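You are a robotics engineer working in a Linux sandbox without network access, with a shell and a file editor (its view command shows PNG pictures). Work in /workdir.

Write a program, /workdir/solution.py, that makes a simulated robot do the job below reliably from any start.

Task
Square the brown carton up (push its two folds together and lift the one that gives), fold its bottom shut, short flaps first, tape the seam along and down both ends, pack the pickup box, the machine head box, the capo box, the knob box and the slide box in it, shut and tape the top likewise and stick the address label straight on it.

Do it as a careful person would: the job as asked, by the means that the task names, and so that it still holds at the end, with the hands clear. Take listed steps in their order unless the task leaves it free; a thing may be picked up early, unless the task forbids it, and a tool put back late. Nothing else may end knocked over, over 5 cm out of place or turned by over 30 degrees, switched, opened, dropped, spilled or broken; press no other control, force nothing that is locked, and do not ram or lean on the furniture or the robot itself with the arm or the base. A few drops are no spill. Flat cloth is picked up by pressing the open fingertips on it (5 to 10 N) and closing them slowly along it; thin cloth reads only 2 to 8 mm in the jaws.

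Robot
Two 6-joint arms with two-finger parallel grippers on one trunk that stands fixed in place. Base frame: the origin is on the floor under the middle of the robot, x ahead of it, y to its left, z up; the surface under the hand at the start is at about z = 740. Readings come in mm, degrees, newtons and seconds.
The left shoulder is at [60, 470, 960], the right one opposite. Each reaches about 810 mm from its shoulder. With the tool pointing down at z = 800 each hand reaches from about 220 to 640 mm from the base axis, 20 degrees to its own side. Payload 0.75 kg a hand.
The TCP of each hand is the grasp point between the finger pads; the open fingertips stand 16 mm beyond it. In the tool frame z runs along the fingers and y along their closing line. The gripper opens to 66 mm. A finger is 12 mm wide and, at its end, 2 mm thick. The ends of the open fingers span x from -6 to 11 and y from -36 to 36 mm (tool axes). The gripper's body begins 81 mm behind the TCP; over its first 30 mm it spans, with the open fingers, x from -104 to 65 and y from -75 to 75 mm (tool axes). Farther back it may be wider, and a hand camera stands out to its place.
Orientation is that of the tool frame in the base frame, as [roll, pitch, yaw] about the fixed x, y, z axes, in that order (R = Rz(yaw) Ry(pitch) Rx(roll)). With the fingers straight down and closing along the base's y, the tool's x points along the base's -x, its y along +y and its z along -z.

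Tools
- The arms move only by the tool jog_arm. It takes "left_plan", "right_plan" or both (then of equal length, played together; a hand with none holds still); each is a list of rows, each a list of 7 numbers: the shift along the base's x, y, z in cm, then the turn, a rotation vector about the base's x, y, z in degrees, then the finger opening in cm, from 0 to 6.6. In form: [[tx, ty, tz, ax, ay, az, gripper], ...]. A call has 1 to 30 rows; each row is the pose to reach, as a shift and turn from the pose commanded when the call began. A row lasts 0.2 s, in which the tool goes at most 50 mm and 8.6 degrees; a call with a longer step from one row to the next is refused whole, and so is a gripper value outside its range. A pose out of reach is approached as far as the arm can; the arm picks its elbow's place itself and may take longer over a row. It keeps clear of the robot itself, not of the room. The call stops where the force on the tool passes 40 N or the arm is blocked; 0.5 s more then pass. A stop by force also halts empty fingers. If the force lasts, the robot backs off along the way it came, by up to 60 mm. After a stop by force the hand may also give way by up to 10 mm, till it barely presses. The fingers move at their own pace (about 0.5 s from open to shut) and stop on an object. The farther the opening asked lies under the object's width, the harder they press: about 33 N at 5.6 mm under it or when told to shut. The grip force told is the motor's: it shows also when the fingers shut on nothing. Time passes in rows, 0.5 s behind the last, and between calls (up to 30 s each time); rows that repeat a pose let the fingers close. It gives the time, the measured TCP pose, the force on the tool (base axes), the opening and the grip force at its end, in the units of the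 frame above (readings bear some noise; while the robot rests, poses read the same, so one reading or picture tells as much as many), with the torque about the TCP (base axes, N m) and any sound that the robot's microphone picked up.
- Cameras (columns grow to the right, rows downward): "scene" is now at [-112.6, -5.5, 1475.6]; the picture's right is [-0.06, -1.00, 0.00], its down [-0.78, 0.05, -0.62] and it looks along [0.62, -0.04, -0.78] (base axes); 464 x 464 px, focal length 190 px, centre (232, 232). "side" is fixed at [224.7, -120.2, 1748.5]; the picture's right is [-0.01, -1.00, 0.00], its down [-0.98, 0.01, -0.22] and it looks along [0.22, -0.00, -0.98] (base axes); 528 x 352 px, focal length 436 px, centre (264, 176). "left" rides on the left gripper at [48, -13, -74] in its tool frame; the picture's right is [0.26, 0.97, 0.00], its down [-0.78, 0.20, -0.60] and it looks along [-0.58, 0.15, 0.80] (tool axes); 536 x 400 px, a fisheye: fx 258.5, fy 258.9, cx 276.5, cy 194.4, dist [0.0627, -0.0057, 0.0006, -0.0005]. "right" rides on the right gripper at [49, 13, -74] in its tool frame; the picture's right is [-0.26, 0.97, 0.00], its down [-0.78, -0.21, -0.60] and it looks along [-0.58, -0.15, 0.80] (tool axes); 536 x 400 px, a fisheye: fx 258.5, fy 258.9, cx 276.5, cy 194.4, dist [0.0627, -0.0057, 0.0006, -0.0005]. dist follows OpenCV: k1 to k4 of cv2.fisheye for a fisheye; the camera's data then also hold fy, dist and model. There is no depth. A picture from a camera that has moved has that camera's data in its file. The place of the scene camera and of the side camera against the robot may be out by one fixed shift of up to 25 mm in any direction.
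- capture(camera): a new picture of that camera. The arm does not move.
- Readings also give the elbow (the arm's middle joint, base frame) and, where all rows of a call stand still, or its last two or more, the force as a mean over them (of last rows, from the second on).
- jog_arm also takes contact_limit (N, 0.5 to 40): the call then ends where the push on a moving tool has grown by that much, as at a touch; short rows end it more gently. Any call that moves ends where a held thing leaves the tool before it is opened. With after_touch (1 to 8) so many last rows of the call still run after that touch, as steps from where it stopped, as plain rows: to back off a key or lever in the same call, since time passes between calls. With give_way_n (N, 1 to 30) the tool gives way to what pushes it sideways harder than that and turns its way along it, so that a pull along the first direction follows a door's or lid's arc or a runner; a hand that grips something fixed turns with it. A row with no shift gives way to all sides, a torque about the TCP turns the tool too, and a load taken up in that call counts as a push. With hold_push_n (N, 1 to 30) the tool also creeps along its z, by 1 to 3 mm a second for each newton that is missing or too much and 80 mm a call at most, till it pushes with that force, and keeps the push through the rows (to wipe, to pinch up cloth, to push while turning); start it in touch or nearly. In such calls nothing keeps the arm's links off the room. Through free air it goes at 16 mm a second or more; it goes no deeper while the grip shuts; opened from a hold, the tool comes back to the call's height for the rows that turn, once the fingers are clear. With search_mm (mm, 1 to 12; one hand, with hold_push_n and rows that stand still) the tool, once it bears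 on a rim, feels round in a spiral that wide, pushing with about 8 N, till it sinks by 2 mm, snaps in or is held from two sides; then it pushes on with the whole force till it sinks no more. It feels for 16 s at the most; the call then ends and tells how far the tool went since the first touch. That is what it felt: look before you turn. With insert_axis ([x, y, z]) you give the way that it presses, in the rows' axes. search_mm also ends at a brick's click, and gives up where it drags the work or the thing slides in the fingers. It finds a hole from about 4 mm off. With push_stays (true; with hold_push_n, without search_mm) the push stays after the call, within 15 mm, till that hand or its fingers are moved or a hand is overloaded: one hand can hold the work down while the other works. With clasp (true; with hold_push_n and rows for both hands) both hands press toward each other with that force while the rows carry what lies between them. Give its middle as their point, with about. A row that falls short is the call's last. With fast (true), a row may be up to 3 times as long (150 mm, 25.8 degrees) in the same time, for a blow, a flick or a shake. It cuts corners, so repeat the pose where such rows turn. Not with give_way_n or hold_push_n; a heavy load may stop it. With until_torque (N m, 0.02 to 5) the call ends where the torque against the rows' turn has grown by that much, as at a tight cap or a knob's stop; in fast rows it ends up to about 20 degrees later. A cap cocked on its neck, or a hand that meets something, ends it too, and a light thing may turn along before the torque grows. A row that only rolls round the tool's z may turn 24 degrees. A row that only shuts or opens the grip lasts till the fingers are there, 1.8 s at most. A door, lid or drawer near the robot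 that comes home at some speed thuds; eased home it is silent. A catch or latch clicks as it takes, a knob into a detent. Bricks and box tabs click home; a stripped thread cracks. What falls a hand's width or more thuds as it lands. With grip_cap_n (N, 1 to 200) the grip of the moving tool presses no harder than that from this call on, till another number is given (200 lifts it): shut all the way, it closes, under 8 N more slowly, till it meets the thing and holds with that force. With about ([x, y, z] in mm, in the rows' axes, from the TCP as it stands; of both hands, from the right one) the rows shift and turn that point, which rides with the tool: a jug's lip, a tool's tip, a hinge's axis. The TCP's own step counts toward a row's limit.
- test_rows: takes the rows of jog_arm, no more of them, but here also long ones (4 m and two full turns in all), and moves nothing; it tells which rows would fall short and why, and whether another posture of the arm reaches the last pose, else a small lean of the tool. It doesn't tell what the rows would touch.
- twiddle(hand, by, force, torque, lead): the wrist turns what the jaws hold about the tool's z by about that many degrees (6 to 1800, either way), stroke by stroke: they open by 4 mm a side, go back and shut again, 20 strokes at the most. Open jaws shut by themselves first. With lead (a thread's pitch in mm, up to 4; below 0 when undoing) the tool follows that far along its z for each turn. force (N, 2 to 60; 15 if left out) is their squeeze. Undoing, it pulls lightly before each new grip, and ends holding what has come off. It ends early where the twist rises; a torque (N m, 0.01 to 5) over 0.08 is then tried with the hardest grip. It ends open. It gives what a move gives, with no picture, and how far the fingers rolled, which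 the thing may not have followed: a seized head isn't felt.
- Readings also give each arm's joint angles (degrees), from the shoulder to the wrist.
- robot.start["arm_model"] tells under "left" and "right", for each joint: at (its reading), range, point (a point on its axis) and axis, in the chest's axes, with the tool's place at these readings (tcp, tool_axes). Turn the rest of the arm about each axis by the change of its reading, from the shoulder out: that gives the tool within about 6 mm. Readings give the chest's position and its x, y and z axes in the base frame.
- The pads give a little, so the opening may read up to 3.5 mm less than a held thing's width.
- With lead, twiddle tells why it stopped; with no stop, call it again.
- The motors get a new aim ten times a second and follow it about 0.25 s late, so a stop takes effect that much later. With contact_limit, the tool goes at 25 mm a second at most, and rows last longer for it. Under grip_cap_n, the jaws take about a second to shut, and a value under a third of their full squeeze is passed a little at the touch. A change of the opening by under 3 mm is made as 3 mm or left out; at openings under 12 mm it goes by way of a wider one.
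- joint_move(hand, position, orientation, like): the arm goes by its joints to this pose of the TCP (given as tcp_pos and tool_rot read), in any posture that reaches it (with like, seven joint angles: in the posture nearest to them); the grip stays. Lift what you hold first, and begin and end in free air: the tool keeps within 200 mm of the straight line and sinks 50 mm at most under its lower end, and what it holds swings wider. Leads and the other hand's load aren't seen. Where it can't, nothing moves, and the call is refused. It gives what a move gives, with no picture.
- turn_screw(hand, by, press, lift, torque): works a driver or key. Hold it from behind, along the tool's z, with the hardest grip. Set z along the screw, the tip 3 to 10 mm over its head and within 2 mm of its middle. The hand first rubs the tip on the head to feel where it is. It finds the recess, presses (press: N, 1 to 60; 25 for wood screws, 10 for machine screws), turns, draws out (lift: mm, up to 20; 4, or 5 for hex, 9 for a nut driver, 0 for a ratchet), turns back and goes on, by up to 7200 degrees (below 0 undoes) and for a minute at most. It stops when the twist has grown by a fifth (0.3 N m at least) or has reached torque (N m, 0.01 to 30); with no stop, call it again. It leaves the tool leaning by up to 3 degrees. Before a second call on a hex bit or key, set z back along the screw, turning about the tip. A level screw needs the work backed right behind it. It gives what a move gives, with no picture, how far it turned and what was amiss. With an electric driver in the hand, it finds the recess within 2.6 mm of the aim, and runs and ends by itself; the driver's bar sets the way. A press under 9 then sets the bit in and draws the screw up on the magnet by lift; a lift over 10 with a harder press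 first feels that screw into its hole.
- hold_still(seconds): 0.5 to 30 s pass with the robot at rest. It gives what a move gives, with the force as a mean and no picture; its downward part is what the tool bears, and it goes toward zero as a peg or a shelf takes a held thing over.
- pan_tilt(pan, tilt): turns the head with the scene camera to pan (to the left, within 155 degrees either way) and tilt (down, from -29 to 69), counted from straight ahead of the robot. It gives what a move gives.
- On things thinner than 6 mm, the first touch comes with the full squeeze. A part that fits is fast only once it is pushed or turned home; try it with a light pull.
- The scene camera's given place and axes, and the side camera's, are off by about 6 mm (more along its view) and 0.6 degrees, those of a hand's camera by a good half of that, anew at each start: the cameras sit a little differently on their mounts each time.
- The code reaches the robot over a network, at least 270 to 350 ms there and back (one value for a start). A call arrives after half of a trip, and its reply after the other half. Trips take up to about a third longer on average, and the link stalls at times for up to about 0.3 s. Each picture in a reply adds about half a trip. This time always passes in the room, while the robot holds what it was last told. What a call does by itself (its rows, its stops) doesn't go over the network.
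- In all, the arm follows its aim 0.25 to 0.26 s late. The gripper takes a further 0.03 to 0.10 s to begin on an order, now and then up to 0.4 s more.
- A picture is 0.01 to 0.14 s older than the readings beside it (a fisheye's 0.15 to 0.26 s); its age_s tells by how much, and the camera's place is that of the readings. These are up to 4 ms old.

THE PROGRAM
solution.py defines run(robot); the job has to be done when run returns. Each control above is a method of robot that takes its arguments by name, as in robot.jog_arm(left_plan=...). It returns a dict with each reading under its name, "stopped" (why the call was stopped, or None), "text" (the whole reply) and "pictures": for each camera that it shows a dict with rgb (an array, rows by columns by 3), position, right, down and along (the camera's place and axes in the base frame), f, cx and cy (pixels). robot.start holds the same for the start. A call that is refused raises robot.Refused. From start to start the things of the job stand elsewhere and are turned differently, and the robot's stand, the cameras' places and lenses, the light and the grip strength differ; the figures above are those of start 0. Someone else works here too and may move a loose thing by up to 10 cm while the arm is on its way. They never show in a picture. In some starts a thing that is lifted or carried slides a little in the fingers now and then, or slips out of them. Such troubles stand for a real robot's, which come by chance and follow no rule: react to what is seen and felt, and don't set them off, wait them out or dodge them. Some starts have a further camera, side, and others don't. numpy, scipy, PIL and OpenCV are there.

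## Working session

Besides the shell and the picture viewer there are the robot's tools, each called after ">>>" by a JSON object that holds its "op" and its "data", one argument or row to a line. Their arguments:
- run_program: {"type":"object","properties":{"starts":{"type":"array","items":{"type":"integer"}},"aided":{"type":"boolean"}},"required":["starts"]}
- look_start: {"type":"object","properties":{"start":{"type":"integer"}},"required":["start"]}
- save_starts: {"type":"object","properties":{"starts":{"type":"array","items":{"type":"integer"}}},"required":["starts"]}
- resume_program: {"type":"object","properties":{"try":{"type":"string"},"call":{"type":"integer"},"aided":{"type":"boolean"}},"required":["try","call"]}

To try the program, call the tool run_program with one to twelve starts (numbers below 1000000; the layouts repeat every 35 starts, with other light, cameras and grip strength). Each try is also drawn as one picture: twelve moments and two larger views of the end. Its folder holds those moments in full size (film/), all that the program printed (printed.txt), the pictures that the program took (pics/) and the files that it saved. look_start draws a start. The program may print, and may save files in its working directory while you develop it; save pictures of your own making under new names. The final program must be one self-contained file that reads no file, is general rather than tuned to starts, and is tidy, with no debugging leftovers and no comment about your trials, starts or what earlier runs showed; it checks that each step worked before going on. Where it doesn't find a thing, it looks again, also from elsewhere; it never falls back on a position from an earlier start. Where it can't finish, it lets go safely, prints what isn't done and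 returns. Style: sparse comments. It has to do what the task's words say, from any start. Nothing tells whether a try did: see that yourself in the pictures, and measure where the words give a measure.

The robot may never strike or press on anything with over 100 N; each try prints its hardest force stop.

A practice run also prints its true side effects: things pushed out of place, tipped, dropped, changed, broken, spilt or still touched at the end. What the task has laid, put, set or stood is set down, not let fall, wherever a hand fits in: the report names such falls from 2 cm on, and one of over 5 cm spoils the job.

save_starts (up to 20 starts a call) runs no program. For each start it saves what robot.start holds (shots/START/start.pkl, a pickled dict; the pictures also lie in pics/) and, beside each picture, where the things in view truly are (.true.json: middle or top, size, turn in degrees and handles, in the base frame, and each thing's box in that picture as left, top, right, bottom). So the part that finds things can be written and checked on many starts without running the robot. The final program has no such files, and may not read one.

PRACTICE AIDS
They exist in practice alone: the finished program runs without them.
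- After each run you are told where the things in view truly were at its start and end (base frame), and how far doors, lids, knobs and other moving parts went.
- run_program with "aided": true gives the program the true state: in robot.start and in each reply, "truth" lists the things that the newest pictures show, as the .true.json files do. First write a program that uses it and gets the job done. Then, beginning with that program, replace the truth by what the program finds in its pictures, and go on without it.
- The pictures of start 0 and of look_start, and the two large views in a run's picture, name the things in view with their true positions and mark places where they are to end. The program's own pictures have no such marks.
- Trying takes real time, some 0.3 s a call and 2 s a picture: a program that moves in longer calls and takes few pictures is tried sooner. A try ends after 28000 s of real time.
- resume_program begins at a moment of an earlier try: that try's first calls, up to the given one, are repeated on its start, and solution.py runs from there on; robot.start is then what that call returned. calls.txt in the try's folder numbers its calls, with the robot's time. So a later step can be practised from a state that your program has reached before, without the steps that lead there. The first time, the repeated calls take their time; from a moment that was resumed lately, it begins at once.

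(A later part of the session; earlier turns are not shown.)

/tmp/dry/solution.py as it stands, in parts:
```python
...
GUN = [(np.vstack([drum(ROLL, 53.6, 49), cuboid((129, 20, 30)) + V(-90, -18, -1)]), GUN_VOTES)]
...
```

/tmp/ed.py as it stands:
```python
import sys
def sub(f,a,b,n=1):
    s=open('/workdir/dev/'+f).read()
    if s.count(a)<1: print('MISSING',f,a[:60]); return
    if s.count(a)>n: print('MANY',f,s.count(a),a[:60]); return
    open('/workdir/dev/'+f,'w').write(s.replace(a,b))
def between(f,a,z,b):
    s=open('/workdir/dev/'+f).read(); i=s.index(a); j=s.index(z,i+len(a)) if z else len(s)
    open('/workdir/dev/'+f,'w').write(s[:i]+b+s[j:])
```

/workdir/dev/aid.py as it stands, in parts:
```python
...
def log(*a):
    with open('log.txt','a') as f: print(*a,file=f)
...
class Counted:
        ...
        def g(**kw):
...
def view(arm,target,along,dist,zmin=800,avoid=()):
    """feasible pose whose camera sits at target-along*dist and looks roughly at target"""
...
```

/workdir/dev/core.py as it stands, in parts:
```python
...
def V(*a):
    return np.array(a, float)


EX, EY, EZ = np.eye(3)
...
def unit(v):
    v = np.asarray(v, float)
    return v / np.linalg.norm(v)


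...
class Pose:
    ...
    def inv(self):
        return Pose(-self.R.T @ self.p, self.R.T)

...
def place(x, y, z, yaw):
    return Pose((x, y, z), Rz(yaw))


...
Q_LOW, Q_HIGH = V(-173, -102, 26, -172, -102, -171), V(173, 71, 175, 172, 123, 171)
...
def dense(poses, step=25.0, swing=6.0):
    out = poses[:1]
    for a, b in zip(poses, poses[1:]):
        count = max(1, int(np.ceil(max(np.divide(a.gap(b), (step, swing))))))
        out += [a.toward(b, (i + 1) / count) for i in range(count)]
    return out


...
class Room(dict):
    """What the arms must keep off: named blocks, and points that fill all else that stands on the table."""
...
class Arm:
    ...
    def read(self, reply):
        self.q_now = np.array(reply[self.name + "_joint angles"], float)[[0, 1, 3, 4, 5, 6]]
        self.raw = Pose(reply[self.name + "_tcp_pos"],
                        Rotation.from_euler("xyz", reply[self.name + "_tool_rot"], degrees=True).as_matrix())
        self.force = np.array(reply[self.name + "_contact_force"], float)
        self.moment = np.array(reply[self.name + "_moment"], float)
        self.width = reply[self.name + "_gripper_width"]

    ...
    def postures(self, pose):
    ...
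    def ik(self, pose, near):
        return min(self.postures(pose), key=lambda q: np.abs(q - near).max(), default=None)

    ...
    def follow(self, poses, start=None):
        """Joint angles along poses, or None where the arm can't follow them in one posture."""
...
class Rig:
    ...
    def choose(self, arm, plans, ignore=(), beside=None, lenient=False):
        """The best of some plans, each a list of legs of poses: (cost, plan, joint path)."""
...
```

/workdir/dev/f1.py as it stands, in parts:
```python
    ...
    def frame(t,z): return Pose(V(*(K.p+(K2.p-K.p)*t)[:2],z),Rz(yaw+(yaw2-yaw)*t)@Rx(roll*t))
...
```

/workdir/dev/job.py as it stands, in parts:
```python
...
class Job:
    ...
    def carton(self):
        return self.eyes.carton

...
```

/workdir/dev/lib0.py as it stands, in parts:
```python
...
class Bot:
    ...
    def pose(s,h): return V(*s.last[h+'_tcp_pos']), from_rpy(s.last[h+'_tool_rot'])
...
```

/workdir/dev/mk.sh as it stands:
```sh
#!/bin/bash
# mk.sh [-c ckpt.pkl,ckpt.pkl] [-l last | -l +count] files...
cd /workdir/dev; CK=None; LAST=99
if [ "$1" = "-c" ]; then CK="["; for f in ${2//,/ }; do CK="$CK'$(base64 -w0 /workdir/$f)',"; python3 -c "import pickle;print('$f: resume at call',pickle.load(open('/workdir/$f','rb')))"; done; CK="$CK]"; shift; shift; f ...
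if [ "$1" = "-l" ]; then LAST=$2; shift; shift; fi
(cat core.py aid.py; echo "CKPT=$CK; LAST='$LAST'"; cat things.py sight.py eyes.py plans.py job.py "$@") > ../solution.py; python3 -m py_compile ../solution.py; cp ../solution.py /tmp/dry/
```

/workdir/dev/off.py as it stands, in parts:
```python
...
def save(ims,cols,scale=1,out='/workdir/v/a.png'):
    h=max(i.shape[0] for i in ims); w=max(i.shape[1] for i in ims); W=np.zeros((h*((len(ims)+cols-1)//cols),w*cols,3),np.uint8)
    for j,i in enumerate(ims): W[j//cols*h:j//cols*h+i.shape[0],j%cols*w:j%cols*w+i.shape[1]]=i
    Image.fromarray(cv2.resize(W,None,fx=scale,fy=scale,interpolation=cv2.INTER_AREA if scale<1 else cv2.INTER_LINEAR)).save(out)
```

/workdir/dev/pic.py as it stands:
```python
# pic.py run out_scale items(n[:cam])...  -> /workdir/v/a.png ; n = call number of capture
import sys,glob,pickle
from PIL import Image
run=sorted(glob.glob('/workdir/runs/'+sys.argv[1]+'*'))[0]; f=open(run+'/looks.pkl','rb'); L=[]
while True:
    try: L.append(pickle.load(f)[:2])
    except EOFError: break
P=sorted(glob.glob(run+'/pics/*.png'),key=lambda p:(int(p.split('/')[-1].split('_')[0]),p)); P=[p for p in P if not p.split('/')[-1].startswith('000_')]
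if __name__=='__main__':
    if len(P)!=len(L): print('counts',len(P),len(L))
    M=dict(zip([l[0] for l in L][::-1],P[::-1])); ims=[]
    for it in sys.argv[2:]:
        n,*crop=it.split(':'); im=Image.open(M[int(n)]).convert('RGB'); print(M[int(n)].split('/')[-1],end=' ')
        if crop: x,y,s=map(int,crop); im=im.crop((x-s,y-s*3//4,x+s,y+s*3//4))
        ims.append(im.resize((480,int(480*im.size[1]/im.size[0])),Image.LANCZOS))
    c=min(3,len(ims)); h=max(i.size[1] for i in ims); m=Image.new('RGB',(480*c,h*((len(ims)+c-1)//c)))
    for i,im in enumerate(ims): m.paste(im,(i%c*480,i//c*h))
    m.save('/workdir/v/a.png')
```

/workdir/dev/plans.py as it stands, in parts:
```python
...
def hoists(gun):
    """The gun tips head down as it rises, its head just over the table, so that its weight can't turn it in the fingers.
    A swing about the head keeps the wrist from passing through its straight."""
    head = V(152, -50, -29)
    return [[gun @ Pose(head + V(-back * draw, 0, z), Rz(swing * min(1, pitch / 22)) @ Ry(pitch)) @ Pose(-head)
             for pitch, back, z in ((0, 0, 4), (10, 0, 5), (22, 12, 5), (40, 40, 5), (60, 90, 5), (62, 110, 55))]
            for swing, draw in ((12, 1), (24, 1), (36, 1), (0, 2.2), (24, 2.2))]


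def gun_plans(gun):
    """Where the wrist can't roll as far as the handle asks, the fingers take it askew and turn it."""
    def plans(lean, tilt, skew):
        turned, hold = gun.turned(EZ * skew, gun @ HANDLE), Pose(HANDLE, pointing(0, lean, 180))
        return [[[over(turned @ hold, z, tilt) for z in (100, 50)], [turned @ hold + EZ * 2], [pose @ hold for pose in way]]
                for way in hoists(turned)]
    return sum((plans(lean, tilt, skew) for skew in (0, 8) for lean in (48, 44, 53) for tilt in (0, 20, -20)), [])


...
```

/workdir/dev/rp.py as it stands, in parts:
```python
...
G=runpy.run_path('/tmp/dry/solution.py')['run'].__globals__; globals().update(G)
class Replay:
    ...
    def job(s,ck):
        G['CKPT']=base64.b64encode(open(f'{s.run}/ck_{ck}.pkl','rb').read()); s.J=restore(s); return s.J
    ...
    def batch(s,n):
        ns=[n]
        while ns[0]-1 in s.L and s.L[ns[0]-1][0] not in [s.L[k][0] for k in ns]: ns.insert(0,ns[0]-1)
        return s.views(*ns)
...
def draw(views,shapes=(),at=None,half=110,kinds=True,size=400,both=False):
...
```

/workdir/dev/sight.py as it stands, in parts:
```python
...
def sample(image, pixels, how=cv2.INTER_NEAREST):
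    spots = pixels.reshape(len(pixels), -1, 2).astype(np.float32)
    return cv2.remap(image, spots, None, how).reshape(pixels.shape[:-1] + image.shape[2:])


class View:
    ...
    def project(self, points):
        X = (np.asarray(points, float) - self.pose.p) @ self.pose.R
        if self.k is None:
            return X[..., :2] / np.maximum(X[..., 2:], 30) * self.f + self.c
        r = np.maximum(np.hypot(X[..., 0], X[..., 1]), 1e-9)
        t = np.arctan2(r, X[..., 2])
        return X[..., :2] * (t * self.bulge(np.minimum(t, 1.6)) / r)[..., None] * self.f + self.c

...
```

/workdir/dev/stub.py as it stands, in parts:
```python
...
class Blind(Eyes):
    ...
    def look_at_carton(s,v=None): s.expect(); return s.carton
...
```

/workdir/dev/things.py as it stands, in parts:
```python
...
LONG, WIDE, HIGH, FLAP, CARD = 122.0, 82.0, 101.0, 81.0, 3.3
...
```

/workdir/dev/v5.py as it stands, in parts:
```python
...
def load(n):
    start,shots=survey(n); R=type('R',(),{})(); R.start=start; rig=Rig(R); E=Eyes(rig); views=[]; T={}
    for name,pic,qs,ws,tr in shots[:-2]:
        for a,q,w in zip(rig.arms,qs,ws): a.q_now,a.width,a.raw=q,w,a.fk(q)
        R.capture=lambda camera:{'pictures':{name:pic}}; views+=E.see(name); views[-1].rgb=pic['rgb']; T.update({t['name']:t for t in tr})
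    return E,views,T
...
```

View /workdir/v/a.png

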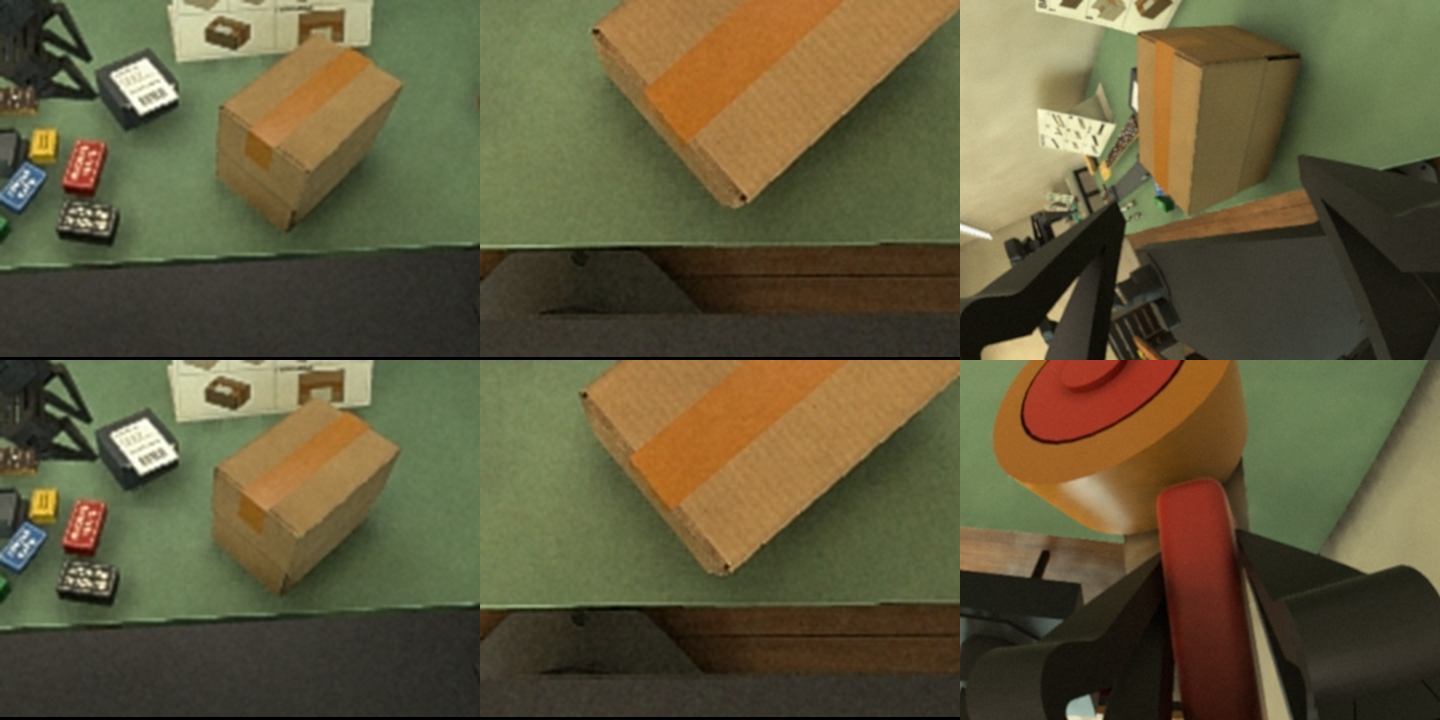

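```bash
cd /workdir; python3 dev/pic.py 082_start0 728:250:50:80 559:250:50:80 ; cp v/a.png v/b.png; awk '/===== 5/,/===== 6/' runs/082_start0/log.txt | grep -E "^tape|see gun|begin (start_tape|aim) right" | /tmp/f 135 | head -16; python3 - <<E
import glob
from PIL import Image
P=sorted(glob.glob('/workdir/runs/088_start0/pics/*_right.png')); print(P)
m=Image.new('RGB',(536*2,400*2))
m.paste(Image.open('/workdir/v/b.png').crop((0,0,960,360)),(0,0))
for i,p in enumerate(P[-3::2][:2]): m.paste(Image.open(p),(536*i,400))
m.save('/workdir/v/a.png')
E
```

```text
754_right.png 585_right.png  see gun #475 66/1 [ 472.9 -662.5 769. ] 4 
 see gun #482 114/2 [ 472.9 -663. 769. ] 3 err[-3.1 -2. 0. ] 0.4 
 see gun #486 117/1 [ 473. -662.9 769. ] 3 err[-3. -1.9 0. ] 0.4 
tape way 0 3
begin start_tape right 2.5 [0] 1 [ -5.3 4. 79.3 40.4 72.4 -39.7]
 see gun #495 267/73 [ 525. -391.1 1082.4] 128 err[-3. -5.1 -2.6] 0.0 [4.9 0.6]
tape way 0 0
begin start_tape right 0.0 [0] 1 [ -5.6 4.8 77.7 40.2 73.4 -38.9]
 see gun #500 264/65 [ 528.4 -395.8 1085.7] 129 err[-3.6 -5.8 -2.3] -0.2 [1.7 0.1]
tape way 0 0
tape #511 r e[10.3 -3.5 -0.6] F[ 6.7 0.4 -8.1] w23 roller[117.6 -3.6 -39.3] 1rip | C[317, -236, 871] yaw-54 tilt90 bbf=90.3 fbf=90.3
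tape way 0 0
tape #512 r e[10.2 -3.3 -0.9] F[ 5.4 1.2 -8.7] w23 roller[117.4 -3.9 -10.5] 2rip | C[317, -236, 871] yaw-54 tilt90 bbf=90.3 fbf=90.3
tape #513 r e[ 0.7 -2.1 1.4] F[-2.9 -4.6 -7.3] w23 roller[119.5 -2.1 4.1] 2rip | C[317, -236, 871] yaw-54 tilt90 bbf=90.3 fbf=90.3
tape #514 r e[-0.5 -1.7 0.5] F[-3.7 -3.8 -7.5] w22 roller[123.1 -1.2 14.7] 2rip | C[317, -236, 871] yaw-54 tilt90 bbf=90.3 fbf=90.3
tape #515 r e[-0.8 -1.1 -0.8] F[-0.2 0.3 -7.5] w22 roller[119.5 -1.8 21.6] 2rip | C[317, -236, 871] yaw-54 tilt90 bbf=90.3 fbf=90.3
['/workdir/runs/088_start0/pics/785_right.png', '/workdir/runs/088_start0/pics/789_right.png', '/workdir/runs/088_start0/pics/809_right.png', '/workdir/runs/088_start0/pics/827_right.png', '/workdir/runs/088_start0/pics/831_right.png', '/workdir/runs/088_start0/pics/844_right.png']
```

View /workdir/v/a.png

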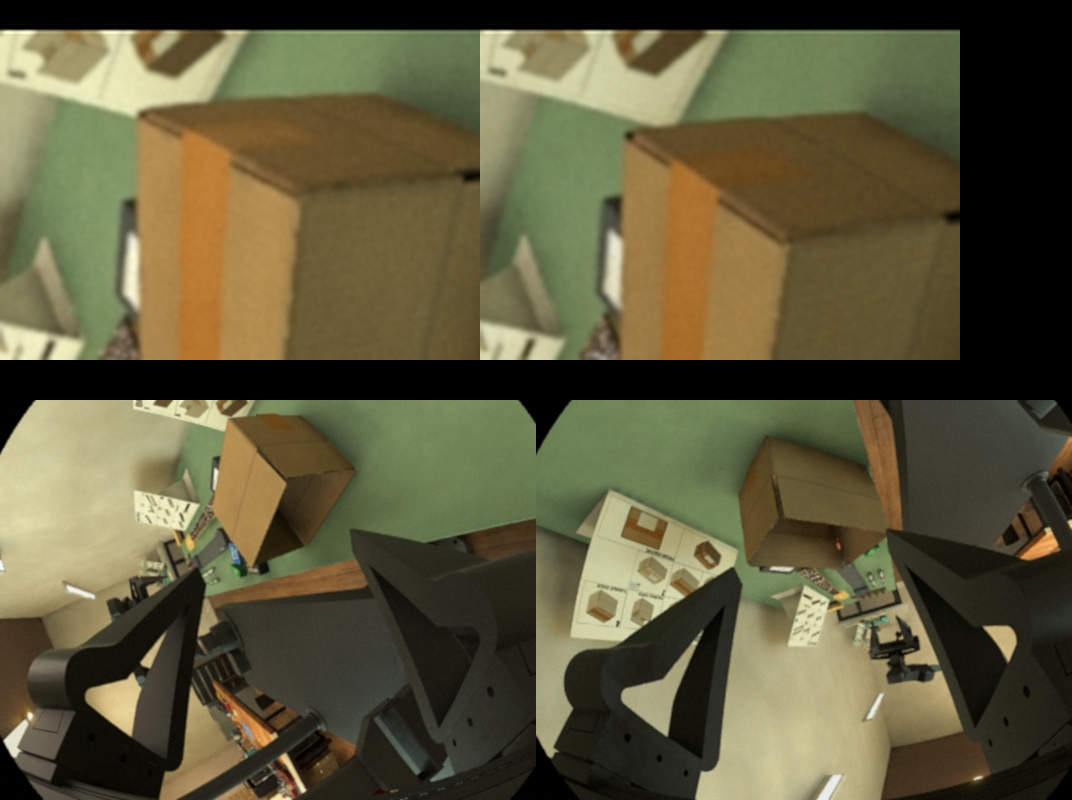

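```bash
cd /workdir; sed -n 1,95p dev/sight.py; for r in runs/0[78]*; do grep -B1 "^TAPE" $r/log.txt 2>/dev/null| grep -o "see carton #[0-9]*" | tr '\n' ' ' | sed "s|^|$r |"; [ -n "$(grep -s ^TAPE $r/log.txt)" ] && echo; done
```

```text
# ---------------------------------------------------------------- pictures

BARE, BROWN, ORANGE, RED, YELLOW, BLUE, GREEN, PALE, DARK, HIDDEN = range(10)
# Chroma against the table's green: red minus green, yellow minus blue.
HUES = np.array([(BARE, 0, 0), (BROWN, .15, .13), (BROWN, .17, .2), (ORANGE, .23, .3), (ORANGE, .28, .4), (RED, .25, .12),
                 (RED, .42, .23), (YELLOW, .1, .24), (YELLOW, .16, .4), (BLUE, -.03, -.2), (GREEN, -.11, .01),
                 (PALE, .07, .02), (PALE, .055, -.06), (PALE, .04, -.1)], np.float32)
FINGER = np.array([(-9, -2, 19), (-9, 6, 19), (-30, 40, -45), (-40, -12, -80), (26, 44, -75), (26, -6, -75), (14, 4, 19)], float)


def votes(own, behind=(BARE,)):
    """For each kind of pixel: 1 where it shows a thing, -1 where it shows what can only lie behind it."""
    table = np.zeros(10, np.float32)
    table[list(own)], table[list(behind)] = 1, -1
    return table


def table_tint(rgb):
    pixels = rgb[::2, ::2].reshape(-1, 3) + 4.0
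    r, g, b = pixels.T
    return np.median(pixels[(r < 0.95 * g) & (b < 0.88 * g) & (r > 0.7 * g) & (g > 60)], axis=0)


def sample(image, pixels, how=cv2.INTER_NEAREST):
    spots = pixels.reshape(len(pixels), -1, 2).astype(np.float32)
    return cv2.remap(image, spots, None, how).reshape(pixels.shape[:-1] + image.shape[2:])


class View:
    """A picture, its pixels sorted by colour, with its camera."""

    def __init__(self, name, picture, tint):
        self.name = name
        u, _, vt = np.linalg.svd(np.stack([picture["right"], picture["down"], picture["along"]], 1))
        self.given = self.pose = Pose(picture["position"], u @ vt)
        self.f, self.c = V(picture["f"], picture.get("fy", picture["f"])), V(picture["cx"], picture["cy"]) - 0.5
        self.k = np.array(picture["dist"], float) if picture.get("model") == "fisheye" else None
        self.colour = ((picture["rgb"] + 4.0) / tint).astype(np.float32)
        r, g, b = cv2.split(cv2.GaussianBlur(self.colour, (0, 0), 0.7))
        light = r + g + b
        hue = np.dstack([(r - g) / light, (r + g - 2 * b) / light / 1.732])
        nearest = np.argmin([((hue - known) ** 2).sum(2) for known in HUES[:, 1:]], axis=0)
        self.kind = HUES[nearest, 0].astype(np.uint8)
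        self.kind[(self.kind == PALE) & (light < 3) | (light < 1.0)] = DARK
        self.dim = (self.kind == DARK) | (self.kind == BARE) & (light < 1.6)

    def bulge(self, t):
        t2 = t * t
        return 1 + t2 * (self.k[0] + t2 * (self.k[1] + t2 * (self.k[2] + t2 * self.k[3])))

    def project(self, points):
        X = (np.asarray(points, float) - self.pose.p) @ self.pose.R
        if self.k is None:
            return X[..., :2] / np.maximum(X[..., 2:], 30) * self.f + self.c
        r = np.maximum(np.hypot(X[..., 0], X[..., 1]), 1e-9)
        t = np.arctan2(r, X[..., 2])
        return X[..., :2] * (t * self.bulge(np.minimum(t, 1.6)) / r)[..., None] * self.f + self.c

    def ground(self):
        """Where each pixel's ray meets the table's plane."""
        slopes = (np.dstack(np.indices(self.kind.shape)[::-1]) - self.c) / self.f
        if self.k is not None:
            t, r = np.linspace(0, 1.5, 200), np.linalg.norm(slopes, axis=2, keepdims=True) + 1e-9
            slopes *= np.interp(r, t * self.bulge(t), np.tan(t)) / r
        rays = slopes @ self.pose.R.T[:2] + self.pose.R[:, 2]
        return self.pose.p + rays * (self.pose.p[2] - TABLE) / np.maximum(-rays[..., 2:], 0.05)

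    def zoom(self, points):
        """Pixels to the millimetre."""
        return self.f[0] / np.linalg.norm(points - self.pose.p, axis=-1)

    def hide(self, balls, outlines=()):
        """Mark the dark pixels that may show the robot itself."""
        mask = np.zeros_like(self.kind)
        for ball, pixel in zip(balls, self.project(balls[:, :3])):
            if (ball[:3] - self.pose.p) @ self.pose.R[:, 2] > ball[3]:
                cv2.circle(mask, tuple(pixel.astype(int).tolist()), int((ball[3] + 18) * self.zoom(ball[:3]) * 1.15), 1, -1)
        for outline in outlines:
            cv2.fillPoly(mask, [cv2.convexHull(self.project(edge_points(outline[None])[0]).astype(np.int32))], 1)
        self.kind[(mask > 0) & self.dim] = HIDDEN

    def shadow(self, faces, scale=1):
        """The pixels that some faces cover."""
        mask = np.zeros(np.multiply(self.kind.shape, scale), np.uint8)
        points, along = edge_points(faces)
        corners = (self.project(points - along / 2) + 0.5) * scale - 0.5
        for polygon in np.round(corners * 16).astype(np.int32).reshape(len(faces), -1, 2):
            cv2.fillPoly(mask, [polygon], 1, shift=4)
        return mask

    def cover(self, faces, vote):
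        """By how many pixels a shape covers more of its colour than of the background."""
        return cv2.calcHist([self.kind], [0], self.shadow(faces), [10], [0, 10]).ravel() @ vote
runs/075_start13 see carton #495 
runs/075_start22 see carton #442 see carton #967 
runs/075_start3 see carton #423 see carton #513 see carton #1072 
runs/077_start22 see carton #438 
runs/078_start22 see carton #438 
runs/079_start22 see carton #439 
runs/080_start22 see carton #430 
runs/082_start0 see carton #559 see carton #645 see carton #728 see carton #1253 
runs/082_start13 see carton #583 
runs/082_start6 see carton #625 see carton #1177 
runs/082_start8 see carton #388 see carton #408 see carton #428 see carton #448 see carton #468 
```

```bash
cd /workdir; dev/mk.sh stub.py; cat > /tmp/a.py <<'E'
exec(open('/workdir/dev/rp.py').read())
np.set_printoptions(precision=2)
for run,ck,ns in (('082_start0',6,(559,645,728)),('082_start0',5,(None,)),('082_start0',12,(1253,)),('082_start13',6,(583,)),('082_start13',5,(None,)),('082_start6',6,(625,)),('082_start6',12,(1177,)),('082_start6',11,(None,)),('082_start8',5,(None,)),('075_start3',6,(423,513)),('075_start3',12,(1072,)),('075_start22',6,(442,)),('075_start22',12,(967,))):
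  try: R=Replay(run); J=R.job(ck)
  except Exception as e: print(run,e); continue
  for n in ns:
    n=n or max(k for k in R.L if k<=R.n)
    views=R.batch(n); c=J.eyes.look_at_carton(views); out=[]
    strips=[(EZ,V(x,0,2),[(dx,y,0) for dx in range(-20,21,5) for y in (-10,10)]) for x in (-95,0,95)]+[(EX*e,V(e*(LONG+2),0,-20),[(0,y,z) for y in range(-12,13,4) for z in (-5,0,5)]) for e in (1,-1)]
    for normal,mid,pts in strips:
        row=[]
        for v in views:
            cosv=unit(v.pose.p-c.frame@mid)@c.frame.R@normal
            if cosv>0.15:
                P=c.frame@(np.array(pts,float)+mid+EY*V(0,-50,50)[:,None,None]); col=sample(v.colour,v.project(P),cv2.INTER_LINEAR)+1e-3
                w=np.median(np.log(col[...,0]/col[...,2]),axis=1); row.append(f'{v.name[:2]}{cosv:.1f}:{w[0]-w[1:].max():.2f}')
        out.append(' '.join(row))
    print(run,ck,n,' | '.join(out))
E
python3 /tmp/a.py
```

```text
082_start0 6 559 sc0.8:0.12 si1.0:0.70 le0.5:0.71 ri0.4:0.75 | sc0.7:0.37 si1.0:0.45 le0.4:0.61 ri0.4:0.61 | sc0.7:0.55 si1.0:0.16 le0.3:0.57 ri0.5:0.45 | ri0.3:0.31 | sc0.5:0.83 le0.7:0.97
082_start0 6 645 sc0.8:0.14 si1.0:0.68 le0.5:0.68 ri0.4:0.74 | sc0.7:0.39 si1.0:0.44 le0.4:0.62 ri0.4:0.61 | sc0.7:0.59 si0.9:0.11 le0.3:0.55 ri0.5:0.46 | ri0.3:0.22 | sc0.5:0.91 le0.7:0.97
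082_start0 6 728 sc0.8:0.15 si1.0:0.65 le0.5:0.66 ri0.4:0.72 | sc0.7:0.42 si1.0:0.39 le0.4:0.62 ri0.4:0.57 | sc0.7:0.58 si0.9:0.08 le0.3:0.56 ri0.5:0.45 | ri0.3:0.13 | sc0.5:0.84 le0.7:0.94
082_start0 5 472 sc0.8:-0.01 si1.0:-0.03 le0.5:-0.01 ri0.4:-0.00 | sc0.7:0.02 si1.0:-0.38 le0.4:-0.02 ri0.4:-0.00 | sc0.7:0.03 si1.0:0.02 le0.3:-0.02 ri0.5:-0.03 | ri0.4:0.01 | sc0.4:-0.03 le0.7:-0.02
082_start0 12 1253 sc0.8:0.08 si1.0:0.71 le0.6:0.83 ri0.5:0.87 | sc0.8:0.28 si1.0:0.50 le0.6:0.75 ri0.5:0.74 | sc0.7:0.54 si1.0:0.24 le0.5:0.71 ri0.6:0.35 | ri0.4:0.45 | sc0.4:0.66 le0.6:0.86
082_start13 6 583 sc0.8:0.07 si1.0:0.70 le0.5:0.77 ri0.4:0.71 | sc0.7:0.24 si1.0:0.57 le0.4:0.67 ri0.5:0.77 | sc0.7:0.50 si0.9:0.45 le0.4:0.57 ri0.6:0.55 | ri0.5:0.64 | sc0.4:0.72 si0.2:0.62 le0.7:0.95
082_start13 5 479 sc0.8:-0.14 si1.0:0.03 le0.4:-0.00 ri0.4:-0.03 | sc0.7:-0.13 si1.0:-0.07 le0.4:-0.06 ri0.5:-0.00 | sc0.7:-0.21 si0.9:0.06 le0.3:0.01 ri0.6:0.00 | ri0.5:-0.01 | sc0.4:0.01 si0.2:-0.03 le0.7:-0.01
082_start6 6 625 sc0.8:0.05 si0.9:0.68 le0.4:0.76 ri0.4:0.80 | sc0.7:0.27 si0.9:0.56 le0.4:0.64 ri0.5:0.77 | sc0.7:0.45 si0.9:0.46 le0.3:0.56 ri0.6:0.34 | ri0.4:0.47 | sc0.4:0.68 si0.3:0.72 le0.7:0.95
082_start6 12 1177 sc0.8:-0.10 si1.0:0.70 le0.6:0.84 ri0.5:0.84 | sc0.8:0.13 si0.9:0.56 le0.5:0.78 ri0.6:0.82 | sc0.7:0.37 si0.9:0.50 le0.4:0.73 ri0.7:0.34 | ri0.4:0.44 | sc0.4:0.55 si0.3:0.61 le0.6:1.00
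082_start6 11 1091 sc0.8:-0.00 si1.0:0.00 le0.6:-0.01 ri0.5:0.01 | sc0.8:0.09 si0.9:-0.65 le0.5:-0.07 ri0.6:-0.07 | sc0.7:-0.00 si0.9:0.04 le0.4:-0.05 ri0.7:-0.13 | ri0.4:0.00 | sc0.4:-0.04 si0.3:-0.04 le0.6:-0.02
082_start8 5 372 sc0.8:-0.05 si1.0:-0.04 le0.4:-0.05 ri0.4:-0.00 | sc0.7:-0.20 si0.9:-0.36 le0.3:-0.08 ri0.5:0.02 | sc0.7:-0.29 si0.9:0.02 le0.3:-0.01 ri0.6:-0.09 | ri0.4:0.00 | sc0.4:-0.00 si0.2:-0.01 le0.7:-0.01
075_start3 6 423 sc0.8:-0.05 si1.0:-0.05 le0.4:-0.02 ri0.4:-0.00 | sc0.7:-0.24 si1.0:-0.16 le0.4:-0.01 ri0.5:0.02 | sc0.7:-0.09 si0.9:-0.07 le0.3:0.00 ri0.5:-0.15 | ri0.4:-0.01 | sc0.4:-0.01 le0.6:-0.03
075_start3 6 513 sc0.8:0.06 si1.0:0.57 le0.4:0.76 ri0.4:0.82 | sc0.7:0.31 si1.0:0.34 le0.4:0.64 ri0.5:0.82 | sc0.7:0.47 si0.9:0.04 le0.3:0.54 ri0.5:0.48 | ri0.4:0.44 | sc0.4:0.04 le0.6:-0.03
075_start3 12 1072 sc0.8:0.02 si1.0:0.56 le0.6:0.83 ri0.5:0.89 | sc0.8:0.21 si1.0:0.33 le0.5:0.72 ri0.6:0.83 | sc0.7:0.44 si1.0:0.07 le0.4:0.67 ri0.7:0.31 | ri0.3:0.42 | sc0.4:-0.01 le0.6:-0.02
075_start22 6 442 sc0.8:0.18 si0.9:0.71 le0.4:0.70 ri0.4:0.74 | sc0.7:0.40 si0.8:0.68 le0.4:0.59 ri0.5:0.68 | sc0.7:0.61 si0.8:0.70 le0.3:0.48 ri0.5:0.36 | ri0.3:0.42 | sc0.5:-0.04 si0.4:-0.03 le0.6:-0.04
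075_start22 12 967 sc0.8:0.10 si0.9:0.72 le0.6:0.80 ri0.5:0.83 | sc0.8:0.34 si0.9:0.70 le0.5:0.71 ri0.6:0.77 | sc0.7:0.57 si0.8:0.69 le0.4:0.65 ri0.7:0.44 | ri0.4:0.44 | sc0.4:-0.02 si0.4:0.02 le0.6:-0.04
```

```bash
cd /workdir/dev; python3 - <<'E'
exec(open('/tmp/ed.py').read())
between('eyes.py','''        strips = [(EZ, [(x + dx''',None,'''        strips = [(EZ, [(x + dx, y, 2) for dx in range(-20, 21, 5) for y in (-10, 10)]) for x in (-95, -45, 0, 45, 95)]
        strips += [(EX * end, [(end * (LONG + 2), y, z) for y in range(-12, 13, 4) for z in (-15, -20, -25)]) for end in (1, -1)]

        def contrast(view, points):
            """How much more orange a strip is than the card on both sides of it."""
            colour = sample(view.colour, view.project(carton.frame @ (points + EY * V(0, -50, 50)[:, None, None]))) + 1e-3
            strip, *sides = np.median(np.log(colour[..., 0] / colour[..., 2]), axis=1)
            return strip - max(sides)
        shown = [max((contrast(view, points) for view in views if unit(carton.frame.inv() @ view.pose.p - points[0]) @ normal > 0.15),
                     default=0) for normal, points in strips]
        log('TAPE', np.round(shown, 2).tolist(), carton.flaps)
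        return carton.flaps[2:].min() > 75 and min(shown[:5]) > 0.22, min(shown[5:]) > 0.09
''')
E
./mk.sh stub.py; python3 -c "
import pickle;g=pickle.load(open('guns.pkl','rb'))
print(sorted([(tuple(round(x) for x in v[0][:2]),round(v[1]),k) for k,v in (g.items() if hasattr(g,'items') else enumerate(g))]))"; grep -E "see gun|WHY|fetch_gun" ../runs/082_start8/log.txt | head -5 | cut -c1-260; cat > /tmp/a.py <<'E'
exec(open('/workdir/dev/rp.py').read())
R=Replay('082_start8'); J=R.job(5); rig=J.rig; arm=J.right; gun=J.eyes.gun
print(gun.p,gun.yaw,arm.offset,arm.shift)
plans=gun_plans(gun)
for k in (0,5,10,15,30,45,50,60,75):
    P=dense(sum(plans[k],[])); print(k)
    q=None
    global Q_LOW
    lo,hi=G['Q_LOW'].copy(),G['Q_HIGH'].copy(); G['Q_LOW'][:]=-999; G['Q_HIGH'][:]=999
    for q0 in arm.postures(P[0]):
        path=arm.follow(P,q0)
        Q=[q0]
        for p in P: Q.append(arm.ik(p,Q[-1]))
        Q=np.array(Q); print('  ',Q.min(0),Q.max(0))
    G['Q_LOW'][:]=lo; G['Q_HIGH'][:]=hi
E
python3 /tmp/a.py
```

```text
[((409, -616), 11, 34), ((420, -468), 6, 2), ((424, -674), -4, 16), ((432, -492), 33, 24), ((438, -669), 6, 31), ((440, -594), 6, 25), ((442, -618), 9, 29), ((447, -743), 12, 26), ((451, -508), 11, 21), ((454, -550), -7, 23), ((462, -554), 10, 27), ((465, -669), -4, 0), ((465, -570), -9, 18), ((465, -519), -3, 12), ((480, -444), 15, 33), ((485, -690), 11, 17), ((485, -514), 32, 14), ((489, -588), 12, 28), ((491, -689), 11, 5), ((491, -607), 14, 4), ((491, -591), -9, 13), ((496, -655), 0, 9), ((507, -621), 10, 15), ((514, -664), 26, 3), ((516, -680), -14, 7), ((520, -576), -6, 32), ((522, -755), 21, 10), ((527, -546), 21, 11), ((534, -600), 9, 30), ((540, -580), -3, 1), ((542, -555), -3, 22), ((578, -502), 6, 20), ((579, -464), -1, 8), ((586, -551), 6,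 19), ((627, -691), 1, 6)]
  see gun #375 76/2 [ 584.2 -483.7  769. ] -9 
begin fetch_gun right inf None 90 None
WHY follow9/21 follow7/22 follow7/21 follow6/24 follow6/22 follow6/21 follow3/25 follow3/22 follow3/21 follow3/20 follow2/24 follow2/22 follow2/21 follow14/21 follow1/25 follow1/24 follow1/22 follow1/21 l
  see gun #378 76/3 [ 584.2 -483.8  769. ] -9 
begin fetch_gun right inf None 90 None
[ 577.9 -480.9  769. ] -0.6994573345463767 [ 0.1  0.3  0.4 -0.8 -0.9 -0.8] [0.4 1.7 3.4]
0
   [-12.5  14.2  47.1  -3.    9.9   4.3] [ -4.   40.2 127.5 173.5 108.5 165.2]
   [ -12.5   14.2   47.1 -178.2  -68.8 -175.7] [ -4.   40.2 127.5   0.2 108.5 165.2]
5
   [-12.5  14.4  47.1  -3.    4.4   4.3] [ -4.   40.2 126.4 173.5 108.5 167.2]
   [ -12.5   14.4   47.1 -178.2  -68.8 -175.7] [ -4.   40.2 126.4   0.2 108.5 165.2]
10
   [-12.5  17.9  47.1  -3.    9.9   4.3] [ -4.   40.2 133.4 173.5 108.5 165.2]
   [ -12.5   17.9   47.1 -178.2  -68.8 -175.7] [ -4.   40.2 133.4   0.2 108.5 165.2]
15
   [-11.7  13.9  40.   -4.2   5.2   5.9] [ -3.7  44.1 125.4 172.1 115.1 165.2]
   [ -11.7   13.9   40.  -177.8  -65.7 -174.1] [ -3.7  44.1 125.4   0.5 115.1 165.2]
30
   [-13.4  15.2  54.7  -1.7  12.2   3.1] [ -4.5  35.9 130.  174.5 100.8 165. ]
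   [ -13.4   15.2   54.7 -178.2  -70.6 -176.9] [ -4.5  35.9 130.    0.2 100.8 165. ]
45
   [-13.6  14.7  47.3  -4.7  15.4  13.4] [ -3.   40.2 126.7 154.6 107.8 158.3]
   [ -13.6   14.7   47.3 -177.8  -69.5 -166.6] [ -3.   40.2 126.7  -0.  107.8 158.3]
50
   [-13.6  14.8  47.3  -4.7  10.7  13.4] [ -3.   40.2 125.6 154.6 107.8 158.3]
   [ -13.6   14.8   47.3 -177.8  -69.5 -166.6] [ -3.   40.2 125.6  -0.  107.8 158.3]
60
   [-12.6  14.4  40.6  -6.3  11.8  18.5] [ -2.5  43.9 124.6 149.9 114.1 158.3]
   [ -12.6   14.4   40.6 -177.3  -66.5 -161.5] [ -2.5  43.9 124.6   0.4 114.1 158.3]
75
   [-14.8  15.7  54.6  -2.7  18.6   9.4] [ -3.7  36.  129.1 158.  100.4 157.9]
   [ -14.8   15.7   54.6 -177.8  -71.2 -170.6] [ -3.7  36.  129.1  -0.  100.4 157.9]
```

```bash
cd /workdir/dev; python3 - <<'E'
exec(open('/tmp/ed.py').read())
sub('plans.py','''((12, 1), (24, 1), (36, 1), (0, 2.2), (24, 2.2))]''','''((12, 1), (24, 1), (36, 1), (0, 2.2), (24, 2.2), (-12, 1), (-28, 1))]''')
sub('plans.py','''for skew in (0, 8) for lean''','''for skew in (0, 8, -8, 16) for lean''')
E
./mk.sh stub.py; cat > /tmp/a.py <<'E'
exec(open('/workdir/dev/rp.py').read())
import time
R=Replay('082_start8'); J=R.job(5); rig=J.rig; arm=J.right; rig.room=Room()
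t=time.time()
for x,y in ((584,-484),(540,-560),(630,-690),(420,-468),(470,-440),(450,-740),(410,-620),(520,-755)):
    row=[]
    for yaw in (-20,-14,-9,-4,2,10,20,35):
        plans=gun_plans(place(x,y,769,yaw)); c,p,_=rig.choose(arm,plans,('gun','table'),lenient=True)
        k=[i for i,q in enumerate(plans) if q is p]
        row.append(f'{c-0.1*k[0]:.0f}[s{k[0]//63} h{k[0]%7}]' if k else 'NONE')
    print(x,y,*row)
print(time.time()-t)
E
python3 /tmp/a.py
```

```text
584 -484 17[s0 h6] 22[s0 h6] 16[s3 h2] 23[s1 h2] 12[s1 h2] 12[s0 h2] 12[s0 h2] 7[s0 h4]
540 -560 19[s2 h6] 14[s3 h2] 16[s1 h2] 13[s1 h2] 13[s0 h2] 11[s0 h2] 8[s0 h2] 4[s0 h1]
630 -690 22[s1 h4] 16[s1 h4] 17[s1 h4] 19[s0 h4] 14[s0 h4] 11[s0 h3] 5[s0 h3] NONE
420 -468 19[s0 h6] 17[s2 h6] 24[s2 h6] 18[s3 h2] 18[s1 h2] 9[s1 h2] 8[s0 h2] 5[s0 h2]
470 -440 13[s0 h6] 16[s0 h6] 20[s0 h6] 18[s2 h6] 22[s1 h2] 11[s1 h2] 10[s0 h2] 6[s0 h2]
450 -740 12[s0 h2] 10[s0 h2] 9[s0 h2] 8[s0 h2] 6[s0 h2] 4[s0 h1] 3[s0 h0] 3[s0 h0]
410 -620 28[s1 h2] 28[s0 h2] 26[s0 h2] 24[s0 h2] 21[s0 h2] 7[s1 h2] 3[s0 h2] 3[s0 h0]
520 -755 16[s0 h2] 15[s0 h4] 13[s0 h4] 11[s0 h4] 8[s0 h4] 5[s0 h4] 3[s0 h3] 3[s0 h3]
32.51703929901123
```

```bash
cd /workdir; cat > dev/moved.py <<'E'
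# moved.py run : when did things move (by truth in captures)
import sys,glob,pickle,numpy as np
for name in sys.argv[1:]:
  for run in sorted(glob.glob('/workdir/runs/'+name+'*')):
    f=open(run+'/looks.pkl','rb'); last={}; out=[]
    while True:
        try: n,c,R,T=pickle.load(f)
        except EOFError: break
        for t in T or []:
            k=t['name']
            if 'carton' in k or 'centre' not in t or k=='address label': continue
            now=(np.array(t['centre']),t['yaw'],n)
            if k in last and now[0][2]<780 and last[k][0][2]<780:
                d=np.linalg.norm(now[0]-last[k][0]); a=abs((now[1]-last[k][1]+180)%360-180)
                if (d>2.5 or a>2.5) and ('box' not in k or d<45): out.append(f"{k.split()[-2]}#{last[k][2]}-{n}:{d:.0f}mm/{a:.0f}")
            last[k]=now
    print(run.split('/')[-1],*out)
E
python3 dev/moved.py 082; grep -E "^site|=====|swerve" runs/082_start8/log.txt
```

```text
082_start0 machine#75-75:56mm/0 machine#75-76:56mm/0 machine#76-76:56mm/0 machine#76-77:56mm/0 machine#77-77:56mm/0 machine#77-82:56mm/0 machine#82-82:56mm/0 machine#82-83:56mm/0 machine#83-83:56mm/0 machine#83-84:56mm/0 machine#84-84:56mm/0 machine#84-85:56mm/0 machine#85-85:56mm/0 machine#200-200:56mm/0 machine#200-201:56mm/0 machine#201-201:56mm/0 machine#201-202:56mm/0 machine#202-202:56mm/0 machine#202-207:56mm/0 machine#207-207:56mm/0 machine#207-208:56mm/0 machine#208-208:56mm/0 machine#208-209:56mm/0 machine#209-209:56mm/0 machine#209-210:56mm/0 machine#210-210:56mm/0 machine#952-952:56mm/0 machine#952-955:56mm/0 machine#957-1077:56mm/0 machine#1077-1077:56mm/0 machine#1077-1078:56mm/0 machine#1078-1078:56mm/0 machine#1078-1079:56mm/0 machine#1079-1079:56mm/0 machine#1079-1084:56mm/0 machine#1084-1084:56mm/0 machine#1084-1085:56mm/0 machine#1085-1085:56mm/0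 machine#1085-1086:56mm/0 machine#1086-1086:56mm/0 head#1147-1152:6mm/1
082_start13 machine#99-99:56mm/0 machine#99-100:56mm/0 machine#100-100:56mm/0 machine#100-101:56mm/0 machine#101-101:56mm/0 machine#101-106:56mm/0 machine#106-106:56mm/0 machine#106-107:56mm/0 machine#107-107:56mm/0 machine#107-108:56mm/0 machine#108-108:56mm/0 machine#108-109:56mm/0 machine#109-109:56mm/0 machine#109-221:56mm/0 machine#223-223:56mm/0 machine#223-230:56mm/0 machine#230-230:56mm/0 machine#230-231:56mm/0 knob#587-601:5mm/11 knob#616-633:6mm/1
082_start2
082_start26 machine#30-30:56mm/0 machine#30-79:56mm/0 machine#79-79:56mm/0 machine#79-80:56mm/0 machine#80-80:56mm/0 machine#80-81:56mm/0 machine#81-81:56mm/0 machine#81-81:119mm/0 machine#81-86:105mm/0 machine#86-86:56mm/0 machine#86-86:119mm/0 machine#86-87:105mm/0 machine#87-87:56mm/0 machine#87-87:119mm/0 machine#87-88:105mm/0 machine#88-88:56mm/0 machine#88-88:119mm/0 machine#88-89:105mm/0 machine#89-89:56mm/0 machine#89-89:119mm/0 machine#89-114:105mm/0 machine#114-114:56mm/0 machine#114-115:56mm/0 machine#115-115:56mm/0 machine#115-116:56mm/0 machine#116-116:56mm/0 machine#116-122:56mm/0 machine#122-122:56mm/0 machine#122-123:56mm/0 machine#123-123:56mm/0 machine#123-124:56mm/0 machine#124-124:56mm/0 machine#124-125:56mm/0 machine#125-125:56mm/0 machine#144-144:56mm/0 machine#144-145:56mm/0 machine#145-145:56mm/0 machine#145-146:56mm/0 machine#146-146:56mm/0 machine#146-154:56mm/0 machine#154-154:56mm/0 machine#154-155:56mm/0 machine#155-155:56mm/0 machine#155-156:56mm/0 machine#156-156:56mm/0 machine#156-157:56mm/0 machine#157-157:56mm/0 machine#157-206:56mm/0 machine#206-206:56mm/0 machine#206-206:119mm/0 machine#206-206:56mm/0 machine#206-207:119mm/0 machine#207-207:56mm/0 machine#207-207:119mm/0 machine#207-207:56mm/0 machine#207-208:119mm/0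 machine#208-208:56mm/0 machine#208-208:119mm/0 machine#208-208:56mm/0 machine#208-213:119mm/0 machine#213-213:56mm/0 machine#213-213:119mm/0 machine#213-213:56mm/0 machine#213-214:119mm/0 machine#214-214:56mm/0 machine#214-214:119mm/0 machine#214-214:56mm/0 machine#214-215:119mm/0 machine#215-215:56mm/0 machine#215-215:119mm/0 machine#215-215:56mm/0 machine#215-216:119mm/0 machine#216-216:56mm/0 machine#216-216:119mm/0 machine#216-216:56mm/0
082_start3 machine#78-78:56mm/0 machine#78-79:56mm/0 machine#79-79:56mm/0 machine#79-80:56mm/0 machine#80-80:56mm/0 machine#80-85:56mm/0 machine#85-85:56mm/0 machine#85-86:56mm/0 machine#86-86:56mm/0 machine#86-87:56mm/0 machine#87-87:56mm/0 machine#87-88:56mm/0 machine#88-88:56mm/0 machine#88-105:56mm/0 machine#105-105:56mm/0 machine#105-105:119mm/0 machine#105-105:56mm/0 machine#105-106:119mm/0 machine#106-106:56mm/0 machine#106-106:119mm/0 machine#106-106:56mm/0 machine#106-107:119mm/0 machine#107-107:56mm/0 machine#107-107:119mm/0 machine#107-107:56mm/0 machine#107-113:119mm/0 machine#113-113:56mm/0 machine#113-113:119mm/0 machine#113-113:56mm/0 machine#113-114:119mm/0 machine#114-114:56mm/0 machine#114-114:119mm/0 machine#114-114:56mm/0 machine#114-115:119mm/0 machine#115-115:56mm/0 machine#115-115:119mm/0 machine#115-115:56mm/0 machine#115-116:119mm/0 machine#116-116:56mm/0 machine#116-116:119mm/0 machine#116-116:56mm/0 machine#116-159:105mm/0 machine#172-403:56mm/0 machine#403-403:56mm/0 machine#403-419:56mm/0 machine#419-419:56mm/0
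082_start4 machine#73-73:56mm/0 machine#73-74:56mm/0 machine#74-74:56mm/0 machine#74-75:56mm/0 machine#75-75:56mm/0 machine#75-81:56mm/0 machine#81-81:56mm/0 machine#81-82:56mm/0 machine#82-82:56mm/0 machine#82-83:56mm/0 machine#83-83:56mm/0 machine#83-84:56mm/0 machine#84-84:56mm/0 machine#84-136:56mm/0 machine#136-136:56mm/0 machine#136-137:56mm/0 machine#137-137:56mm/0 machine#137-138:56mm/0 machine#138-138:56mm/0 machine#138-144:56mm/0 machine#144-144:56mm/0 machine#144-145:56mm/0 machine#145-145:56mm/0 machine#145-146:56mm/0 machine#146-146:56mm/0 machine#146-147:56mm/0 machine#147-147:56mm/0
082_start6 machine#13-103:56mm/0 machine#103-103:56mm/0 machine#103-104:56mm/0 machine#104-104:56mm/0 machine#104-105:56mm/0 machine#105-105:56mm/0 machine#105-112:56mm/0 machine#112-112:56mm/0 machine#112-113:56mm/0 machine#113-113:56mm/0 machine#113-114:56mm/0 machine#114-114:56mm/0 machine#114-115:56mm/0 machine#115-115:56mm/0 machine#184-184:56mm/0 machine#184-184:119mm/0 machine#184-184:56mm/0 machine#184-185:119mm/0 machine#185-185:56mm/0 machine#185-185:119mm/0 machine#185-185:56mm/0 machine#185-186:119mm/0 machine#186-186:56mm/0 machine#186-186:119mm/0 machine#186-186:56mm/0 machine#186-194:119mm/0 machine#194-194:56mm/0 machine#194-194:119mm/0 machine#194-194:56mm/0 machine#194-195:119mm/0 machine#195-195:56mm/0 machine#195-195:119mm/0 machine#195-195:56mm/0 machine#195-196:119mm/0 machine#196-196:56mm/0 machine#196-196:119mm/0 machine#196-196:56mm/0 machine#196-197:105mm/0 machine#197-197:119mm/0 machine#197-197:56mm/0 machine#197-245:105mm/0 machine#245-245:56mm/0 machine#245-245:119mm/0 machine#245-245:56mm/0 machine#245-246:119mm/0 machine#246-246:56mm/0 machine#246-246:119mm/0 machine#246-246:56mm/0 machine#246-247:119mm/0 machine#247-247:56mm/0 machine#247-247:119mm/0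 machine#247-247:56mm/0 machine#247-252:119mm/0 machine#252-252:56mm/0 machine#252-252:119mm/0 machine#252-252:56mm/0 machine#252-253:119mm/0 machine#253-253:56mm/0 machine#253-253:119mm/0 machine#253-253:56mm/0 machine#253-254:119mm/0 machine#254-254:56mm/0 machine#254-254:119mm/0 machine#254-254:56mm/0 machine#254-255:119mm/0 machine#255-255:56mm/0 machine#255-255:119mm/0 machine#255-255:56mm/0 machine#255-774:119mm/0 machine#774-774:56mm/0 machine#774-775:56mm/0 machine#775-775:56mm/0 machine#775-776:56mm/0 machine#776-776:56mm/0 machine#776-778:56mm/0 machine#778-778:56mm/0 machine#778-779:56mm/0 machine#779-779:56mm/0 machine#779-780:56mm/0 machine#780-780:56mm/0 machine#780-846:56mm/0 machine#846-846:56mm/0 machine#846-846:119mm/0 machine#846-847:105mm/0 machine#847-847:56mm/0 machine#847-847:119mm/0 machine#847-848:105mm/0 machine#848-848:56mm/0 machine#848-848:119mm/0 machine#848-850:105mm/0 machine#850-850:56mm/0 machine#850-850:119mm/0 machine#850-850:56mm/0 machine#850-851:119mm/0 machine#851-851:56mm/0 machine#851-851:119mm/0 machine#851-851:56mm/0 machine#851-852:119mm/0 machine#852-852:56mm/0 machine#852-852:119mm/0 machine#852-852:56mm/0 machine#852-918:105mm/0 machine#918-918:56mm/0 machine#918-918:119mm/0 machine#918-919:105mm/0 machine#919-919:56mm/0 machine#919-919:119mm/0 machine#919-920:105mm/0 machine#920-920:56mm/0 machine#920-920:119mm/0 machine#920-925:105mm/0 machine#925-925:56mm/0 machine#925-925:119mm/0 machine#925-926:105mm/0 machine#926-926:56mm/0 machine#926-926:119mm/0 machine#926-927:105mm/0 machine#927-927:56mm/0 machine#927-927:119mm/0
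082_start8 slide#121-128:42mm/37 machine#173-173:56mm/0 machine#173-174:56mm/0 machine#174-174:56mm/0 machine#174-175:56mm/0 machine#175-175:56mm/0 machine#175-183:56mm/0 machine#183-183:56mm/0 machine#183-184:56mm/0 machine#184-184:56mm/0 machine#184-185:56mm/0 machine#185-185:56mm/0 machine#185-186:56mm/0 machine#186-186:56mm/0
===== 0 find the things t 0.0 call 0
===== 1 make room t 129.1 call 50
site standing 18 [ 378. -182.  740.] -52 161
site lying 12 [ 452. -170.  740.] -66 149
site flat 26 [ 410. -115.  740.] -104 39
===== 2 square the carton up t 434.2 call 224
===== 3 stand it bottom up t 569.7 call 296
swerve [0 0 0] 0
===== 4 fold the bottom shut t 631.6 call 327
===== 5 tape the bottom t 734.8 call 372
```

```bash
cd /workdir; cat > dev/moved.py <<'E'
# moved.py run : when did things move (by truth in captures)
import sys,glob,pickle,numpy as np
for name in sys.argv[1:]:
  for run in sorted(glob.glob('/workdir/runs/'+name+'*')):
    f=open(run+'/looks.pkl','rb'); last={}; out=[]
    while True:
        try: n,c,R,T=pickle.load(f)
        except EOFError: break
        for t in T or []:
            k=t['name']
            if not (k.endswith('box') or k in('red tape gun','label feeder')): continue
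            now=(np.array(t['centre']),t['yaw'],n)
            if k in last and now[0][2]<780 and last[k][0][2]<780:
                d=np.linalg.norm(now[0]-last[k][0]); a=abs((now[1]-last[k][1]+180)%360-180)
                if (d>2.5 or a>2.5) and ('box' not in k or d<45): out.append(f"{k.split()[-2]}#{last[k][2]}-{n}:{d:.0f}mm/{a:.0f}")
            last[k]=now
    print(run.split('/')[-1],*out[:10])
E
cat > /tmp/a.py <<'E'
exec(open('/workdir/dev/rp.py').read())
R=Replay('082_start8'); J=R.job(5); g0=J.eyes.gun; g1=place(584.2,-483.7,769,-9)
v=R.batch(max(k for k in R.L if k<=54 and R.L[k][0]=='right')); w=R.batch(375)
draw([v[1],v[-1],w[1],w[-1]],[g0@GUN[0][0],g1@GUN[0][0]],at=g0.p,half=190,kinds=False,size=360)
E
python3 /tmp/a.py
```

```text
(no output)
```

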